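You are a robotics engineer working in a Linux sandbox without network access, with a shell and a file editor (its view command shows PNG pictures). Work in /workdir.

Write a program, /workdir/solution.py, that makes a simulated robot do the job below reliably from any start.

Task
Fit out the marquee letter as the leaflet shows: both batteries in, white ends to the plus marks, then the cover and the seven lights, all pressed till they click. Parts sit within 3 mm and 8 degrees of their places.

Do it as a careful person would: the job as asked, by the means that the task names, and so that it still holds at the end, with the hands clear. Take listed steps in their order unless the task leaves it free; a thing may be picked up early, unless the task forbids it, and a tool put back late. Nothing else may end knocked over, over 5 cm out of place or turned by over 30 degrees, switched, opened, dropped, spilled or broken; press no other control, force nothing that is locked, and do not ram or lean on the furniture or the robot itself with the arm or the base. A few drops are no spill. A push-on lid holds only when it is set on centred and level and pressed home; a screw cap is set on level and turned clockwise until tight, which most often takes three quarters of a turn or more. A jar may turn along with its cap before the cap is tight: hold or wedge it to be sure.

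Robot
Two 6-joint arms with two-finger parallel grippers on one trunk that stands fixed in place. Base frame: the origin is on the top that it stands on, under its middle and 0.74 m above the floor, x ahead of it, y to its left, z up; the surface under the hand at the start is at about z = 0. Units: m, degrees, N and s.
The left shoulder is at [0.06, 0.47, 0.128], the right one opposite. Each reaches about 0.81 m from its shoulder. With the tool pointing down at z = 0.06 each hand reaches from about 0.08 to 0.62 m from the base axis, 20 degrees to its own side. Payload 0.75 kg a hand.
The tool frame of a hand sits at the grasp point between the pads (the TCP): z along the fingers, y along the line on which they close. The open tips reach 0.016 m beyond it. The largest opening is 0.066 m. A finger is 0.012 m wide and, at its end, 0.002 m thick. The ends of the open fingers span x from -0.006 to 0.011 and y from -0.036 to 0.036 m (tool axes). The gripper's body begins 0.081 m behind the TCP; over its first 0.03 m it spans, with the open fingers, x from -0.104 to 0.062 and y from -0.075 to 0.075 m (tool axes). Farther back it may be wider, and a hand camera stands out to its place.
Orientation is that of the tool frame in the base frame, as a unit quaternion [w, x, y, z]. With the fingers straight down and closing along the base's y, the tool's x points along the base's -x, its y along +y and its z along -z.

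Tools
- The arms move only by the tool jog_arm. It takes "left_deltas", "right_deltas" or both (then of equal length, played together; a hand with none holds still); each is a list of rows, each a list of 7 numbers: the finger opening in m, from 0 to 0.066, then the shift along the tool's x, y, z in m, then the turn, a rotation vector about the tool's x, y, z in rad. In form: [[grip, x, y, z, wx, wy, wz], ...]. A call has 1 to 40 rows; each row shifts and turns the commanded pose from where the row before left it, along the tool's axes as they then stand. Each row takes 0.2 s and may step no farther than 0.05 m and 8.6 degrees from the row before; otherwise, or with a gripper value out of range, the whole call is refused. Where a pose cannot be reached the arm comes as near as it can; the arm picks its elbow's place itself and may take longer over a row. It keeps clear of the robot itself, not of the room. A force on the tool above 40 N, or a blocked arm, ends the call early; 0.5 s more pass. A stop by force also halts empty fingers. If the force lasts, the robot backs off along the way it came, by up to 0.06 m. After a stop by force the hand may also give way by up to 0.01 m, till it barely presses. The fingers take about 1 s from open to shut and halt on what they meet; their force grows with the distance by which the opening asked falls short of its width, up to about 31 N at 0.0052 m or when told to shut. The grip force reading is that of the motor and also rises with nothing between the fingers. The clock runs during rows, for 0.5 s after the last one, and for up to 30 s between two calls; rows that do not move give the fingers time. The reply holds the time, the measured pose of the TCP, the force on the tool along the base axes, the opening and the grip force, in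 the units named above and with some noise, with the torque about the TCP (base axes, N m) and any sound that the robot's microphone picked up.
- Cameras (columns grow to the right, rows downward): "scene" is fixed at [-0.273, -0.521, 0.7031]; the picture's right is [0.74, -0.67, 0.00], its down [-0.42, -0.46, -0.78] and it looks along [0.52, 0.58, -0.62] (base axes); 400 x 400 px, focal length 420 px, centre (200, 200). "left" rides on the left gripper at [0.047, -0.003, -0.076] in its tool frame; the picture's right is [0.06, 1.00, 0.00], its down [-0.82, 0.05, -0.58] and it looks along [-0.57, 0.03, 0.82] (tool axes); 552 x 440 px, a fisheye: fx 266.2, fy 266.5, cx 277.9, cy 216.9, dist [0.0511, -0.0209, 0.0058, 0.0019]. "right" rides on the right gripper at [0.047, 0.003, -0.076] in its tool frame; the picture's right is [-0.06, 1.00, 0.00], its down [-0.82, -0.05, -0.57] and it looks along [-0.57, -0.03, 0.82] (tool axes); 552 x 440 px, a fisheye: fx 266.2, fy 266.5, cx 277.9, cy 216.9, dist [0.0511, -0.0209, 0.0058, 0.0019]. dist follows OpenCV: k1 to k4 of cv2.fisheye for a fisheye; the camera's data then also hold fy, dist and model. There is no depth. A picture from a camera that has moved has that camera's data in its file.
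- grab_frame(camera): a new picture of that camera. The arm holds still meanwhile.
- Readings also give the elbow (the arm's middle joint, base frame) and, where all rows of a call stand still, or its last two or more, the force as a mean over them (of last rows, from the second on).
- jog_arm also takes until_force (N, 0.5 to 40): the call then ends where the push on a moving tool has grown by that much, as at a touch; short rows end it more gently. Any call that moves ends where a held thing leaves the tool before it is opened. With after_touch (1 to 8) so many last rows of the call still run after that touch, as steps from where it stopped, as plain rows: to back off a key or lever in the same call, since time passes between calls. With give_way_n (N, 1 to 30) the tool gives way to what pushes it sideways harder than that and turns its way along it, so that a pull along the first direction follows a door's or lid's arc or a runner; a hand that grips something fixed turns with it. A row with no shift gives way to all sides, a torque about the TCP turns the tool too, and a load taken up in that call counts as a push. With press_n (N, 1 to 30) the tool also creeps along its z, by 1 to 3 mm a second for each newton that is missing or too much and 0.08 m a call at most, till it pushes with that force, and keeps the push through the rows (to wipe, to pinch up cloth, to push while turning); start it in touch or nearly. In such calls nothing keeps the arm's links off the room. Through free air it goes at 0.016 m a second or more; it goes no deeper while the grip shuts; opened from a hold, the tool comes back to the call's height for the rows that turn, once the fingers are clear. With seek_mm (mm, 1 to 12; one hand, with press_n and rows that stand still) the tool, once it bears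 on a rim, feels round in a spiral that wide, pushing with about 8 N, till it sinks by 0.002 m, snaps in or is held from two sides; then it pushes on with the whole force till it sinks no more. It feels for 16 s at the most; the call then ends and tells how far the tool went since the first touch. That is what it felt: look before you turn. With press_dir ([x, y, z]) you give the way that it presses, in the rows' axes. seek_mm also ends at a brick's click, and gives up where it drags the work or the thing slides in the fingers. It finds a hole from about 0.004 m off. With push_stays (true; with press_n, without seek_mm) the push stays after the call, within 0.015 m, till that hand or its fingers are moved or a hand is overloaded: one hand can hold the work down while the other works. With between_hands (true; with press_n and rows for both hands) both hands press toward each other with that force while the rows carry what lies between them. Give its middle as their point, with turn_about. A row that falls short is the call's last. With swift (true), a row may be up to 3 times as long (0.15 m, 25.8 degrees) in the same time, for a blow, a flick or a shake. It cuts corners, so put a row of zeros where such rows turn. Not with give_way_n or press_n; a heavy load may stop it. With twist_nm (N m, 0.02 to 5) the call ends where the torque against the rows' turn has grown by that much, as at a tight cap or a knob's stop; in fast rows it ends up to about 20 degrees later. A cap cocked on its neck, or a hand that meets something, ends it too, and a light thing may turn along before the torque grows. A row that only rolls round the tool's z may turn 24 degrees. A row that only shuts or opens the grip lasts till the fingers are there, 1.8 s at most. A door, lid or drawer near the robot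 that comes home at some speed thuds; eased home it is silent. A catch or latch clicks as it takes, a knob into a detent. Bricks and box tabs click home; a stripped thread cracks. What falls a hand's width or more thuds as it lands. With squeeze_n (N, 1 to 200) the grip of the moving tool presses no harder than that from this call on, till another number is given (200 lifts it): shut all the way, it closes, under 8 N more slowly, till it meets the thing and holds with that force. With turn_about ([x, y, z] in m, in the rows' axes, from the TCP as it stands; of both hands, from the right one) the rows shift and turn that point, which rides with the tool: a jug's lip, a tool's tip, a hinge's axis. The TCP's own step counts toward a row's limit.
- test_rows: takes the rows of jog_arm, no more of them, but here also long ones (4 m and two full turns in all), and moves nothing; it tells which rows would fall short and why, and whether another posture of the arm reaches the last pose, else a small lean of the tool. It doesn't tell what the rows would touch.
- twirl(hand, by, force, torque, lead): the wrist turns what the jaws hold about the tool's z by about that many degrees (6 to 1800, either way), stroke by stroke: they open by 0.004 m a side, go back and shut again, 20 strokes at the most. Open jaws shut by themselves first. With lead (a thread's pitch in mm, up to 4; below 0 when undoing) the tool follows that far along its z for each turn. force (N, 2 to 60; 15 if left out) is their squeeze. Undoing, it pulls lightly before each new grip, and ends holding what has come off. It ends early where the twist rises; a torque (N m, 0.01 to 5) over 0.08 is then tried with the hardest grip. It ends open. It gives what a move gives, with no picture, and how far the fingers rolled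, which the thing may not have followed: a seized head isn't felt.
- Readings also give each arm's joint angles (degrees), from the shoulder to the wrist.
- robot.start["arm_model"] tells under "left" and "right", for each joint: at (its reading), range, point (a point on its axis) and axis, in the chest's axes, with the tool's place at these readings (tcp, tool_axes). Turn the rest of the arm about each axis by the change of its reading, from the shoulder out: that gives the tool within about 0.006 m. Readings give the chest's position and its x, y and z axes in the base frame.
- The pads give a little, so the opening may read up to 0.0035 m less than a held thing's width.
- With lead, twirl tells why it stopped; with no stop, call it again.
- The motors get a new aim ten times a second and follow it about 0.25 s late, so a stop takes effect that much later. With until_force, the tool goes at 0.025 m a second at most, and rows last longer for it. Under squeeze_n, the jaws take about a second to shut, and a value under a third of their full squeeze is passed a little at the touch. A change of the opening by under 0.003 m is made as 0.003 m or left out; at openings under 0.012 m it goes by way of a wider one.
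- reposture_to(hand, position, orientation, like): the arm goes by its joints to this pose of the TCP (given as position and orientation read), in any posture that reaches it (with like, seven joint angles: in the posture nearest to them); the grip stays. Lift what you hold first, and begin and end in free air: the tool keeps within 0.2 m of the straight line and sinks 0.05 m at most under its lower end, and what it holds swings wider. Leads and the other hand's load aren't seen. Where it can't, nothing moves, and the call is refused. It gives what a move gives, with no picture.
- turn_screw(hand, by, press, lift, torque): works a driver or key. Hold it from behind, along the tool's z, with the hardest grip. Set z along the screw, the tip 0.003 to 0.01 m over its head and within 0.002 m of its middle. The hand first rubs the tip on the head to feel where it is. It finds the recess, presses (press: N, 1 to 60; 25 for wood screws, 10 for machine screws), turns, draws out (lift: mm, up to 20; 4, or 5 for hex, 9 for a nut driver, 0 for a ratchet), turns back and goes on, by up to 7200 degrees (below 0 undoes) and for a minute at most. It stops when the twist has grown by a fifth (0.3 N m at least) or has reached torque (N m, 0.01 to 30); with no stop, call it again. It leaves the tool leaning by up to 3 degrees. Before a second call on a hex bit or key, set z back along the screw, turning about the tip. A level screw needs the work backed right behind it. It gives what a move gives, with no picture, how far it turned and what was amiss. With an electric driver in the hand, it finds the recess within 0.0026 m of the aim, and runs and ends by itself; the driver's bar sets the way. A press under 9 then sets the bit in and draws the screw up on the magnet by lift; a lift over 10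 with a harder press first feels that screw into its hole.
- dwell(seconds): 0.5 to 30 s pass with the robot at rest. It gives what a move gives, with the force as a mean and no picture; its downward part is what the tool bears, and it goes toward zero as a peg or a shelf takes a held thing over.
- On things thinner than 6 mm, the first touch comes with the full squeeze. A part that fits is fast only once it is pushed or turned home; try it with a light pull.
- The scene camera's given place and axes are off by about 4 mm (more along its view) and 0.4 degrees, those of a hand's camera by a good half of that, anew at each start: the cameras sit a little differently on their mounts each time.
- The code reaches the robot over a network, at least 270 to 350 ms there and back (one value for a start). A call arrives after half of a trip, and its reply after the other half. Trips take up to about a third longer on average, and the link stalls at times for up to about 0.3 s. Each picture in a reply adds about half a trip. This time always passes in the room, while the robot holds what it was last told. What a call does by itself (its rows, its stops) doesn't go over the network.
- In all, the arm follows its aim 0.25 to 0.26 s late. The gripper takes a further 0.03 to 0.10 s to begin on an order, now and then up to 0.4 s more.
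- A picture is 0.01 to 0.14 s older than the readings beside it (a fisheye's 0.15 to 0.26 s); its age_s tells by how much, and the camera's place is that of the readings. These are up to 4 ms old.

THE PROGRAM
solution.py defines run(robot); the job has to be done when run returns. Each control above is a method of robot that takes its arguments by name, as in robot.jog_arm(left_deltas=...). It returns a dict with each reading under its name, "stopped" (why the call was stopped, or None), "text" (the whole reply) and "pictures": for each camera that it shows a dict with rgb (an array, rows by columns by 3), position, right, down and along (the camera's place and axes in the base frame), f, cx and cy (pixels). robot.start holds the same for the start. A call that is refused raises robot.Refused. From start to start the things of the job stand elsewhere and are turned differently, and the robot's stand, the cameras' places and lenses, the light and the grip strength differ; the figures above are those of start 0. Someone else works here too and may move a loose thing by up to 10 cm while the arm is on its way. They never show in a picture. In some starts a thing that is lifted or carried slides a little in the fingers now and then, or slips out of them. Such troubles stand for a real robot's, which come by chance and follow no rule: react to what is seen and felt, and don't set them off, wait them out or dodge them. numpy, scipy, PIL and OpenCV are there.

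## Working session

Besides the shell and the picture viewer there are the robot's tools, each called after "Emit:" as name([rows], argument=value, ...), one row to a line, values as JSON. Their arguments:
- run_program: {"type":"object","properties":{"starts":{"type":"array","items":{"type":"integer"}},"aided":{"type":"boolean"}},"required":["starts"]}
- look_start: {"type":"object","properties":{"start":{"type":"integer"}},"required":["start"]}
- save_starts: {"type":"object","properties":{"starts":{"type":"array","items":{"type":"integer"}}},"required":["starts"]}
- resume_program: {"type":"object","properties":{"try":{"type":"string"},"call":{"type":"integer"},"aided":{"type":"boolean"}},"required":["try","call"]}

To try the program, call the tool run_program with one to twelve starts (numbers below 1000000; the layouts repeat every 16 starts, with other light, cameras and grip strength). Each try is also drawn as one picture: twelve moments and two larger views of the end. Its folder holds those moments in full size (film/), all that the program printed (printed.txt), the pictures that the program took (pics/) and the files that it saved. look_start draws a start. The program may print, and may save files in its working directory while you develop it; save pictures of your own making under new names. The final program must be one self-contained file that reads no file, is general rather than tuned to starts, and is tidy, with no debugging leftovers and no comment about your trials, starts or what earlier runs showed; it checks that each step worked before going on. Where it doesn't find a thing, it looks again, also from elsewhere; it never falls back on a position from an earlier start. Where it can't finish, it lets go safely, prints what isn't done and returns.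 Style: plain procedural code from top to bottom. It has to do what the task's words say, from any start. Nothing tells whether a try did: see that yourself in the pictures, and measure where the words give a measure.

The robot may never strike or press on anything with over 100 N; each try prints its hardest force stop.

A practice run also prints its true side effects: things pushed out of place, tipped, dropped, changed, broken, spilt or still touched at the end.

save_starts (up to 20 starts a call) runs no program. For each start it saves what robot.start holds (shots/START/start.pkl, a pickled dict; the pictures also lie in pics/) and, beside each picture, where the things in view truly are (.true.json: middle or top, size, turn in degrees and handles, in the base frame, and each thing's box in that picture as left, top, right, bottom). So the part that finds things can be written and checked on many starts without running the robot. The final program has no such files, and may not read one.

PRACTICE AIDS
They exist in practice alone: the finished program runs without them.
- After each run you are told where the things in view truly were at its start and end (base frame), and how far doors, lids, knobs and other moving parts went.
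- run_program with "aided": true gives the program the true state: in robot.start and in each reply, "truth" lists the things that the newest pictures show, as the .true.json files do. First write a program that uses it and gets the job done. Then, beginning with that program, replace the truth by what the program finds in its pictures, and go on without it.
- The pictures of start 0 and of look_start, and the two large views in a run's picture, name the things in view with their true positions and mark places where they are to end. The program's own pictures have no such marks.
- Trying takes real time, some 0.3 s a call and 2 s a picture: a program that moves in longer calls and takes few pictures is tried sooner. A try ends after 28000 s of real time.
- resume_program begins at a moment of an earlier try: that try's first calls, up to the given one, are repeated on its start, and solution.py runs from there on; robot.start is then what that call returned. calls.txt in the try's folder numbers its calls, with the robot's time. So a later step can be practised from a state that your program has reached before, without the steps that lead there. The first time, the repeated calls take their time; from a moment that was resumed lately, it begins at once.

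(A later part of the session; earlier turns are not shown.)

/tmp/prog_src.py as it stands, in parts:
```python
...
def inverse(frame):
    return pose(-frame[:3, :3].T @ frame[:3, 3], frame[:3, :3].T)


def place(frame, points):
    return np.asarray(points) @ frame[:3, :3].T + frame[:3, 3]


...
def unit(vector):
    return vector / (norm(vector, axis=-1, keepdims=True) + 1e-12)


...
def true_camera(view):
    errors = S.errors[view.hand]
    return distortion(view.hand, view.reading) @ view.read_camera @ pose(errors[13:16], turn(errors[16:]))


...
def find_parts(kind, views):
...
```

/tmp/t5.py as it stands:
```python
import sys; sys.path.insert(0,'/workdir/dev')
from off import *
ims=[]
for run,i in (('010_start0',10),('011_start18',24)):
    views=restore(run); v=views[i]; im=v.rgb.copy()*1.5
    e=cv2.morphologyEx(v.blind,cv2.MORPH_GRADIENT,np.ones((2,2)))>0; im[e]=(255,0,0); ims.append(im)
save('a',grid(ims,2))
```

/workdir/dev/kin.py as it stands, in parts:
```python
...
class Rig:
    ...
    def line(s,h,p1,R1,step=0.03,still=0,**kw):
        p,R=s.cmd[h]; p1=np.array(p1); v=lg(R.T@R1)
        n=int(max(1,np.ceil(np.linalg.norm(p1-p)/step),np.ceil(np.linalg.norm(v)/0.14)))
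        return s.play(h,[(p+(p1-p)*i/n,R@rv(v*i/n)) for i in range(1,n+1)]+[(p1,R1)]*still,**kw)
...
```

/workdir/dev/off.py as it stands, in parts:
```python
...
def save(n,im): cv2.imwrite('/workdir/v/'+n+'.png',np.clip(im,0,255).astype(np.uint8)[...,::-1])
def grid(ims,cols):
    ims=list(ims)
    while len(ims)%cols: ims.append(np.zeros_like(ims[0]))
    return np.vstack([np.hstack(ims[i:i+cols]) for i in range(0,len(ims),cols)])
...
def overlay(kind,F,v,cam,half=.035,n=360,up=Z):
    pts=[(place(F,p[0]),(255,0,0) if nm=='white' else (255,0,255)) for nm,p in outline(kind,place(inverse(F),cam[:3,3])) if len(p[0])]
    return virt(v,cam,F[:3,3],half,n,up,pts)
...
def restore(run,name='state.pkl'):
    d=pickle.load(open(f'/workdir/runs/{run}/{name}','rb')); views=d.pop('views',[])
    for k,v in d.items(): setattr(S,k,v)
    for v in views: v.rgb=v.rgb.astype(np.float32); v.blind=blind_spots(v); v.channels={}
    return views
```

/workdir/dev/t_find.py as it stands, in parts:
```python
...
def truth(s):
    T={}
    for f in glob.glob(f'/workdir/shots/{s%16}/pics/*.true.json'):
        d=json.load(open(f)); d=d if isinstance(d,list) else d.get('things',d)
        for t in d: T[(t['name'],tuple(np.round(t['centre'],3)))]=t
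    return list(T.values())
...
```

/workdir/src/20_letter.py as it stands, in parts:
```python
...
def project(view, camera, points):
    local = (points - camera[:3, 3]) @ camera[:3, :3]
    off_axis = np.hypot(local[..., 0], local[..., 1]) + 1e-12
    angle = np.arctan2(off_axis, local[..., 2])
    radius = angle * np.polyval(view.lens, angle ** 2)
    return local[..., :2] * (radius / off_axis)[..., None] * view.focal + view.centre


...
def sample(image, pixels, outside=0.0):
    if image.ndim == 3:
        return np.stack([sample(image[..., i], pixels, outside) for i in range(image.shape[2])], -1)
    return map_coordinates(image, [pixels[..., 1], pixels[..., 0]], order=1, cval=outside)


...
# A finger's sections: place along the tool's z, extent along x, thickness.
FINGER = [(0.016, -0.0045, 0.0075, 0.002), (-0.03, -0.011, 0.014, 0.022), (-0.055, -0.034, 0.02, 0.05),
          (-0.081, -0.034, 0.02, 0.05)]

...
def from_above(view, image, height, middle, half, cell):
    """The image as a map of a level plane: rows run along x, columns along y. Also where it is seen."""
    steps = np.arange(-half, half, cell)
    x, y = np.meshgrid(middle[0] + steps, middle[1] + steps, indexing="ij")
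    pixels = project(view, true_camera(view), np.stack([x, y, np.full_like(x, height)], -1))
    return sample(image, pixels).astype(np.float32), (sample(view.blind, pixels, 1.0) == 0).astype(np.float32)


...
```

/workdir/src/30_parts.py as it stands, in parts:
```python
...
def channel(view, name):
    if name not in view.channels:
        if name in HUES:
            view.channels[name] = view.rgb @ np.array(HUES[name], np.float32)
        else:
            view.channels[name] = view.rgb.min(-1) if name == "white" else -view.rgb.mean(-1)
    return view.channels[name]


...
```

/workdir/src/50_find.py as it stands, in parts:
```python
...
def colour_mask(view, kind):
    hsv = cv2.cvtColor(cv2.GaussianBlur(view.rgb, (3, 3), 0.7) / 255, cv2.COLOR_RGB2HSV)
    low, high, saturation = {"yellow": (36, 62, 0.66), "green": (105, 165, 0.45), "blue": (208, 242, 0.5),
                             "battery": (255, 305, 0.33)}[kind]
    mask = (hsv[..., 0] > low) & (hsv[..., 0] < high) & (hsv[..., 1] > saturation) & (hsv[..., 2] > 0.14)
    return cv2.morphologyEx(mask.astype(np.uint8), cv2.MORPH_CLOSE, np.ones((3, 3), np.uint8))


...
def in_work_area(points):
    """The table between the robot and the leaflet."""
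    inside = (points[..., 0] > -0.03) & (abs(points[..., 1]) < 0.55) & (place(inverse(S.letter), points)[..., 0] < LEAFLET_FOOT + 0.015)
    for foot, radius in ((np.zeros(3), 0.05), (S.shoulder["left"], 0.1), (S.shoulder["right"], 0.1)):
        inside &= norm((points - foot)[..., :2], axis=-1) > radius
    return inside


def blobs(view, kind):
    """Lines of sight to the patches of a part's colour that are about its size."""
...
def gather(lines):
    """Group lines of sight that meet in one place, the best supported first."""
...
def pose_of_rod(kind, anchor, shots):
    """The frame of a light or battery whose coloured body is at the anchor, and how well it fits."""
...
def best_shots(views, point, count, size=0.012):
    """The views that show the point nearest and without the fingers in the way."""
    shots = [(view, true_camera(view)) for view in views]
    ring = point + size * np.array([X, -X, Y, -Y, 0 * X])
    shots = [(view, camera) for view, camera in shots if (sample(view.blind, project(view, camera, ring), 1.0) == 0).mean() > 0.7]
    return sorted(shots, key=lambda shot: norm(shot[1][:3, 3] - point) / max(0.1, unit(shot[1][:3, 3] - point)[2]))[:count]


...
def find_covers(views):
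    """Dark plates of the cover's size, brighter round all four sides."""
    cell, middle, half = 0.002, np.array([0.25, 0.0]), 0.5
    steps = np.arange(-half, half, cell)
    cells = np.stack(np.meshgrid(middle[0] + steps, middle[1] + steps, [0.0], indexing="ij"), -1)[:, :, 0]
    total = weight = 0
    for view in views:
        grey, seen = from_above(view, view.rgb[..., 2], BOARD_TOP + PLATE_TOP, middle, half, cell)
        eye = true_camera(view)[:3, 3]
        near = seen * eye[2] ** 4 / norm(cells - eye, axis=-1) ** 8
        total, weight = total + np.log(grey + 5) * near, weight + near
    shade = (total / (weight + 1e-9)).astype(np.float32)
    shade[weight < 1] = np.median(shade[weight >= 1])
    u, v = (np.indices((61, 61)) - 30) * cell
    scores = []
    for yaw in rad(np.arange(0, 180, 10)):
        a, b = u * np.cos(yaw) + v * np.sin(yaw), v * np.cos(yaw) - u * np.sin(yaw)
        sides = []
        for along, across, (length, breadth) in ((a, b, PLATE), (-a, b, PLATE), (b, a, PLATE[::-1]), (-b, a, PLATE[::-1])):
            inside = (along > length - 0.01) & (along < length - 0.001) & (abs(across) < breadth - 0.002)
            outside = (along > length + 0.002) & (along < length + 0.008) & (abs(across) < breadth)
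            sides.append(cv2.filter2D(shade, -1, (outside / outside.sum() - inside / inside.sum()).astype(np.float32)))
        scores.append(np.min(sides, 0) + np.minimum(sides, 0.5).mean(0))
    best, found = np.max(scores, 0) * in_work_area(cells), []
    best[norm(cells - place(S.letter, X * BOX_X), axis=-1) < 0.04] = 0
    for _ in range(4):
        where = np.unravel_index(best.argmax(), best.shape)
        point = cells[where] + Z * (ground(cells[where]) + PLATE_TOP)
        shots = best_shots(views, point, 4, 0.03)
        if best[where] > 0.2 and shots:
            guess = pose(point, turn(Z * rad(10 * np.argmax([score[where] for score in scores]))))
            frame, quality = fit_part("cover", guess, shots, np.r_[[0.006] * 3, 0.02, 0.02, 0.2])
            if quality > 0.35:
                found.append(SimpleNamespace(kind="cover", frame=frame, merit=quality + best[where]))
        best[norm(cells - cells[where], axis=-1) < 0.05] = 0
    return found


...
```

View /workdir/v/a.png

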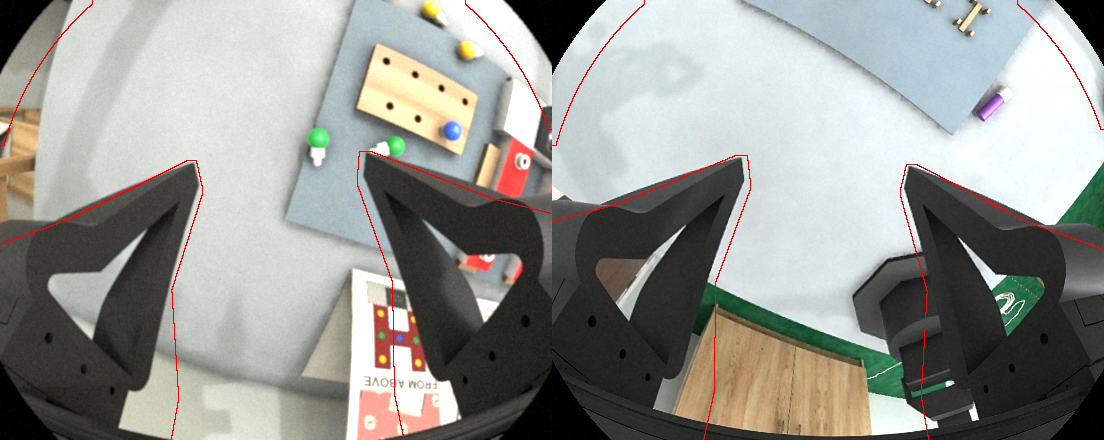

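```bash
cd /workdir; python - <<'E'
p='src/20_letter.py'; s=open(p).read()
s=s.replace('''(-0.03, -0.011, 0.014, 0.022), (-0.055, -0.034, 0.02, 0.05),
          (-0.081, -0.034, 0.02, 0.05)]''','''(-0.03, -0.01, 0.015, 0.021), (-0.055, -0.016, 0.031, 0.05),
          (-0.081, -0.016, 0.031, 0.05)]''')
open(p,'w').write(s)
p='src/50_find.py'; s=open(p).read()
s=s.replace("from_above(view, view.rgb[..., 2], BOARD","from_above(view, view.rgb.max(-1), BOARD")
s=s.replace("            if quality > 0.35:\n                found.append(SimpleNamespace(kind=\"cover\"","            print(np.round(point,3),round(best[where],2),round(quality,2))\n            if quality > 0.35:\n                found.append(SimpleNamespace(kind=\"cover\"")
open(p,'w').write(s)
E
cat > /tmp/t6.py <<'E'
import sys; sys.path.insert(0,'/workdir/dev')
from off import *
from t_find import truth
for run in sys.argv[1:]:
    s=int(run.split('start')[1]); views=restore(run); T=truth(s)
    print(run,[t['centre'] for t in T if 'cover' in t['name']]); find_covers(views)
E
python /tmp/t5.py; python /tmp/t6.py 010_start0 010_start1 011_start{7,8,10,15}
```

```text
010_start0 [[0.332, 0.213, 0.021]]
[ 0.02 -0.38  0.01] 0.61 0.24
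[0.27 0.   0.02] 0.49 0.44
[0.34 0.22 0.02] 0.37 0.45
[ 0.14 -0.41  0.01] 0.36 0.16
010_start1 [[0.358, 0.214, 0.021]]
[0.27 0.   0.02] 0.63 0.53
[ 0.02 -0.38  0.01] 0.51 0.26
[0.39 0.   0.02] 0.41 0.51
[0.36 0.22 0.02] 0.39 0.34
011_start7 [[0.317, 0.142, 0.021]]
[ 0.22 -0.06  0.02] 0.53 0.43
[-0.03 -0.43  0.01] 0.4 0.13
[ 0.33 -0.06  0.02] 0.38 0.5
[0.32 0.12 0.02] 0.36 0.38
011_start8 [[0.299, 0.256, 0.021]]
[0.23 0.05 0.02] 0.56 0.41
[0.33 0.05 0.02] 0.39 0.24
[-0.03 -0.43  0.01] 0.34 0.21
[ 0.18 -0.06  0.02] 0.34 0.15
011_start10 [[0.375, 0.216, 0.021]]
[0.27 0.   0.02] 0.62 0.54
[0.03 0.37 0.01] 0.45 0.34
[0.37 0.22 0.02] 0.4 0.76
[ 0.24 -0.11  0.02] 0.36 0.1
011_start15 [[0.398, 0.235, 0.021]]
[0.33 0.05 0.02] 0.69 0.64
[0.4  0.25 0.02] 0.42 0.32
[0.44 0.05 0.02] 0.32 0.3
[-0.03 -0.43  0.01] 0.32 0.15
```

```bash
cd /workdir; python - <<'E'
p='src/30_parts.py'; s=open(p).read()
s=s.replace('''        else:
            view.channels[name] = view.rgb.min(-1) if name == "white" else -view.rgb.mean(-1)
''','''        elif name == "white":
            view.channels[name] = view.rgb.min(-1)
        else:
            view.channels[name] = -np.maximum(2 * view.rgb[..., 2] - view.rgb[..., 0], view.rgb[..., 0])
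''')
open(p,'w').write(s)
p='src/50_find.py'; s=open(p).read()
s=s.replace("from_above(view, view.rgb.max(-1), BOARD","from_above(view, -channel(view, \"dark\"), BOARD")
s=s.replace("    best[norm(cells - place(S.letter, X * BOX_X), axis=-1) < 0.04] = 0\n","    best[(abs(place(inverse(S.letter), cells)[..., :2]) < (0.13, 0.09)).all(-1)] = 0\n")
s=s.replace('(S.shoulder["left"], 0.1), (S.shoulder["right"], 0.1)','(S.shoulder["left"], 0.115), (S.shoulder["right"], 0.115)')
open(p,'w').write(s)
E
python /tmp/t6.py 010_start0 010_start1 011_start{7,8,10,15,18,21}
```

```text
010_start0 [[0.332, 0.213, 0.021]]
[0.33 0.22 0.02] 0.5 0.6
[ 0.24 -0.11  0.02] 0.33 0.13
[0.25 0.2  0.02] 0.28 0.22
[ 0.29 -0.22  0.02] 0.28 0.12
010_start1 [[0.358, 0.214, 0.021]]
[0.36 0.21 0.02] 0.49 0.73
[ 0.24 -0.12  0.02] 0.37 0.11
[ 0.33 -0.13  0.02] 0.31 0.13
[0.01 0.36 0.01] 0.29 0.21
011_start7 [[0.317, 0.142, 0.021]]
[0.32 0.13 0.02] 0.44 0.66
[ 0.19 -0.17  0.02] 0.42 0.14
[ 0.14 -0.17  0.02] 0.39 0.14
[0.2  0.13 0.02] 0.39 0.2
011_start8 [[0.299, 0.256, 0.021]]
[0.31 0.25 0.02] 0.38 0.67
[ 0.2  -0.06  0.02] 0.32 0.12
[ 0.4  -0.16  0.01] 0.31 0.14
[ 0.28 -0.19  0.02] 0.31 0.3
011_start10 [[0.375, 0.216, 0.021]]
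[0.37 0.22 0.02] 0.51 0.79
[ 0.24 -0.11  0.02] 0.34 0.11
[0.24 0.19 0.02] 0.34 0.18
[ 0.3  -0.22  0.02] 0.31 0.09
011_start15 [[0.398, 0.235, 0.021]]
[0.4  0.24 0.02] 0.55 0.65
[ 0.33 -0.05  0.02] 0.32 0.32
[ 0.38 -0.16  0.02] 0.26 0.36
[ 0.51 -0.    0.01] 0.25 0.17
011_start18 [[0.412, 0.108, 0.021]]
[0.42 0.1  0.02] 0.45 0.75
[ 0.26 -0.25  0.02] 0.34 0.18
[0.3  0.13 0.02] 0.32 0.21
[ 0.3  -0.17  0.02] 0.32 0.13
011_start21 [[0.369, 0.112, 0.021]]
[0.37 0.11 0.02] 0.5 0.6
[ 0.21 -0.24  0.02] 0.31 0.23
[0.25 0.14 0.02] 0.3 0.21
[ 0.27 -0.16  0.02] 0.27 0.34
```

```bash
cd /workdir; sed -i '/print(np.round(point,3),round(best/d; s/            if quality > 0.35:/            if quality > 0.45:/' src/50_find.py; cat > /tmp/t7.py <<'E'
import sys; sys.path.insert(0,'/workdir/dev')
from off import *
views=restore('010_start0'); ims=[]
for anchor, group in gather([line for view in views for line in blobs(view, 'yellow')]):
    shots = best_shots([line.view for line in group], anchor, 4)
    f,q=pose_of_rod('yellow',anchor,shots) if shots else (None,0)
    print(anchor*1000,len(group),len(best_shots(views, anchor, 6)),q)
    if shots and len(group)>3 and q<.7: ims+=[overlay('yellow',f,v,c,.035,250) for v,c in shots]
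save('a',grid(ims,4))
E
python /tmp/t7.py
```

```text
[ 346.63 -125.9    21.55] 6 6 0.9304347826086956
[ 130.87 -270.22    8.58] 3 6 0.9722222222222222
[ 170.22 -159.98   20.44] 2 6 0.972972972972973
[ 146.17 -214.96   20.  ] 1 6 0.6111111111111112Traceback (most recent call last):
  File "/tmp/t7.py", line 9, in <module>
    save('a',grid(ims,4))
             ~~~~^^^^^^^
  File "/workdir/dev/off.py", line 9, in grid
    return np.vstack([np.hstack(ims[i:i+cols]) for i in range(0,len(ims),cols)])
           ~~~~~~~~~^^^^^^^^^^^^^^^^^^^^^^^^^^^^^^^^^^^^^^^^^^^^^^^^^^^^^^^^^^^^
    return _nx.concatenate(arrs, 0, dtype=dtype, casting=casting)
           ~~~~~~~~~~~~~~~^^^^^^^^^^^^^^^^^^^^^^^^^^^^^^^^^^^^^^^
ValueError: need at least one array to concatenate
```

View /workdir/v/a.png

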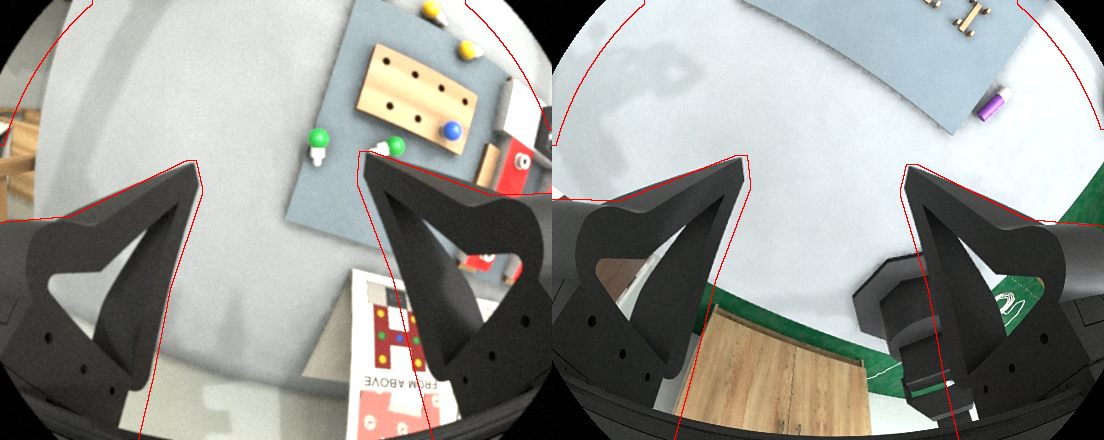

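```bash
cd /workdir; cat > /tmp/t8.py <<'E'
import sys; sys.path.insert(0,'/workdir/dev')
from off import *
runs=['010_start%d'%i for i in (0,1,3,4,6)]+['011_start%d'%i for i in (7,8,9,10,11,12,13,14,15,18,21)]
for run in runs:
    views=restore(run); out={}
    parts=[p for k in ('yellow','green','blue','battery') for p in find_parts(k,views) if p.merit>1.5]
    spots=[(p.kind,place(p.frame,-Z*0.008*(p.kind=='battery')),0.005 if p.kind=='battery' else .008) for p in parts]+[('wood',place(S.letter,[-0.035,y,0.023]),0.008) for y in (-.16,-.2,-.24)]
    for v in views:
        cam=true_camera(v); hsv=cv2.cvtColor(cv2.GaussianBlur(v.rgb,(3,3),.7)/255,cv2.COLOR_RGB2HSV)
        for k,c,r in spots:
            u=project(v,cam,c); d=norm(c-cam[:3,3])
            if d>.4 or unit(cam[:3,3]-c)[2]<.6 or sample(v.blind,u[None]+np.array([[0,0],[9,0],[-9,0],[0,9],[0,-9]]),1.).any(): continue
            m=np.zeros(hsv.shape[:2],np.uint8); cv2.circle(m,tuple(int(round(a)) for a in u),int(r/d*266),1,-1)
            out.setdefault((v.hand,k),[]).append(hsv[m>0])
    print(run[4:],' | '.join('%s %s h%d-%d s%.2f-%.2f'%(h[0],k[:3],*np.percentile(np.vstack(a)[:,0],[15,85]),*np.percentile(np.vstack(a)[:,1],[20,95])) for (h,k),a in sorted(out.items()) if h=='right' and k!='battery' or h=='left' and k=='battery'))
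E
python /tmp/t8.py
```

```text
start0 l bat h276-278 s0.45-0.55 | r blu h221-223 s0.59-0.71 | r gre h128-131 s0.53-0.70 | r woo h31-33 s0.37-0.46 | r yel h44-47 s0.65-0.86
start1 l bat h279-280 s0.42-0.55 | r blu h221-223 s0.58-0.72 | r gre h127-131 s0.50-0.71 | r woo h31-33 s0.38-0.47 | r yel h44-51 s0.66-0.88
start3 l bat h279-280 s0.45-0.57 | r blu h222-223 s0.55-0.70 | r gre h126-129 s0.52-0.70 | r woo h32-33 s0.39-0.47 | r yel h44-46 s0.67-0.87
start4 l bat h273-275 s0.45-0.58 | r blu h220-222 s0.59-0.73 | r gre h129-132 s0.51-0.70 | r woo h32-34 s0.36-0.45 | r yel h45-54 s0.64-0.85
start6 l bat h282-283 s0.43-0.55 | r blu h221-222 s0.59-0.73 | r gre h128-131 s0.54-0.71 | r woo h33-34 s0.37-0.46 | r yel h45-47 s0.68-0.89
start7 l bat h277-279 s0.44-0.55 | r blu h221-222 s0.57-0.72 | r gre h127-130 s0.49-0.69 | r woo h31-33 s0.37-0.45 | r yel h44-52 s0.65-0.87
start8 l bat h281-282 s0.44-0.55 | r blu h221-222 s0.56-0.73 | r gre h130-132 s0.56-0.72 | r woo h33-35 s0.35-0.44 | r yel h45-49 s0.62-0.86
start9 l bat h279-280 s0.43-0.55 | r blu h221-222 s0.59-0.76 | r gre h131-133 s0.51-0.71 | r woo h34-36 s0.34-0.41 | r yel h46-49 s0.65-0.87
start10 l bat h271-273 s0.46-0.56 | r blu h221-222 s0.60-0.75 | r gre h131-133 s0.53-0.71 | r woo h32-33 s0.33-0.42 | r yel h45-51 s0.61-0.85
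start11 l bat h275-277 s0.42-0.55 | r blu h221-223 s0.59-0.73 | r gre h130-132 s0.56-0.71 | r woo h32-34 s0.36-0.45 | r yel h45-48 s0.65-0.87
start12 l bat h280-281 s0.45-0.55 | r blu h219-221 s0.59-0.74 | r gre h124-129 s0.52-0.71 | r woo h34-36 s0.40-0.49 | r yel h45-46 s0.72-0.88
start13 l bat h274-275 s0.44-0.57 | r blu h221-223 s0.55-0.73 | r gre h131-133 s0.53-0.70 | r woo h31-34 s0.33-0.43 | r yel h45-48 s0.63-0.86
start14 l bat h269-272 s0.45-0.58 | r blu h222-224 s0.60-0.73 | r gre h131-132 s0.52-0.70 | r woo h30-32 s0.34-0.43 | r yel h44-48 s0.62-0.85
start15 l bat h277-279 s0.46-0.55 | r blu h222-223 s0.58-0.72 | r gre h130-132 s0.52-0.69 | r woo h32-34 s0.36-0.43 | r yel h45-48 s0.66-0.85
start18 l bat h273-275 s0.45-0.57 | r blu h222-223 s0.60-0.75 | r gre h122-133 s0.37-0.72 | r woo h32-34 s0.36-0.44 | r yel h45-47 s0.65-0.87
start21 l bat h270-273 s0.45-0.56 | r blu h221-223 s0.56-0.74 | r gre h128-132 s0.50-0.71 | r woo h33-35 s0.38-0.45 | r yel h45-47 s0.67-0.88
```

```bash
cd /workdir; python - <<'E'
p='src/50_find.py'; s=open(p).read()
s=s.replace('''{"yellow": (36, 62, 0.66), "green": (105, 165, 0.45), "blue": (208, 242, 0.5),
                             "battery": (255, 305, 0.33)}''','''{"yellow": (39, 68, 0.52), "green": (110, 152, 0.42), "blue": (212, 236, 0.47),
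                             "battery": (255, 302, 0.32)}''')
open(p,'w').write(s)
E
(python dev/t_find.py 010_start{0,1,3,4,6} 011_start{7,8,9} > /tmp/o1 2>&1 &  python dev/t_find.py 011_start{10,11,12,13,14,15,18,21} >/tmp/o2 2>&1; wait); cat /tmp/o1 /tmp/o2 | sed -E 's/(bat|yel|gre|blu) [0-9.]+\((2|3)\.[0-9],-?[0-9]+\) ?//g'; python - <<'E'
import cv2,numpy as np
cv2.imwrite('/workdir/v/a.png',np.vstack([cv2.imread('/workdir/v/f%d.png'%i)[:,:1500] for i in (18,4,8,12,21,3,14)]))
E
```

```text
010_start0 3.4 s cov 2.3(1.1,88) 
010_start1 3.2 s cov 2.3(1.2,88) 
010_start3 3.2 s cov 3.2(1.3,88) 
010_start4 3.2 s cov 2.4(1.1,89) 
010_start6 3.0 s cov 3.2(1.2,87) 
011_start7 3.3 s cov 3.6(1.1,88) 
011_start8 3.4 s cov 2.3(1.0,88) 
011_start9 3.4 s cov 1.6(1.0,88) 
011_start10 3.9 s cov 3.5(1.3,87) 
011_start11 3.8 s cov 2.6(1.2,89) 
011_start12 3.6 s cov 2.4(1.2,88) 
011_start13 3.6 s cov 2.6(1.3,88) 
011_start14 3.7 s cov 1.5(1.1,89) 
011_start15 3.6 s cov 3.6(1.2,87) 
011_start18 3.4 s cov 2.6(1.2,89) 
011_start21 3.2 s cov 2.4(1.1,88) 
```

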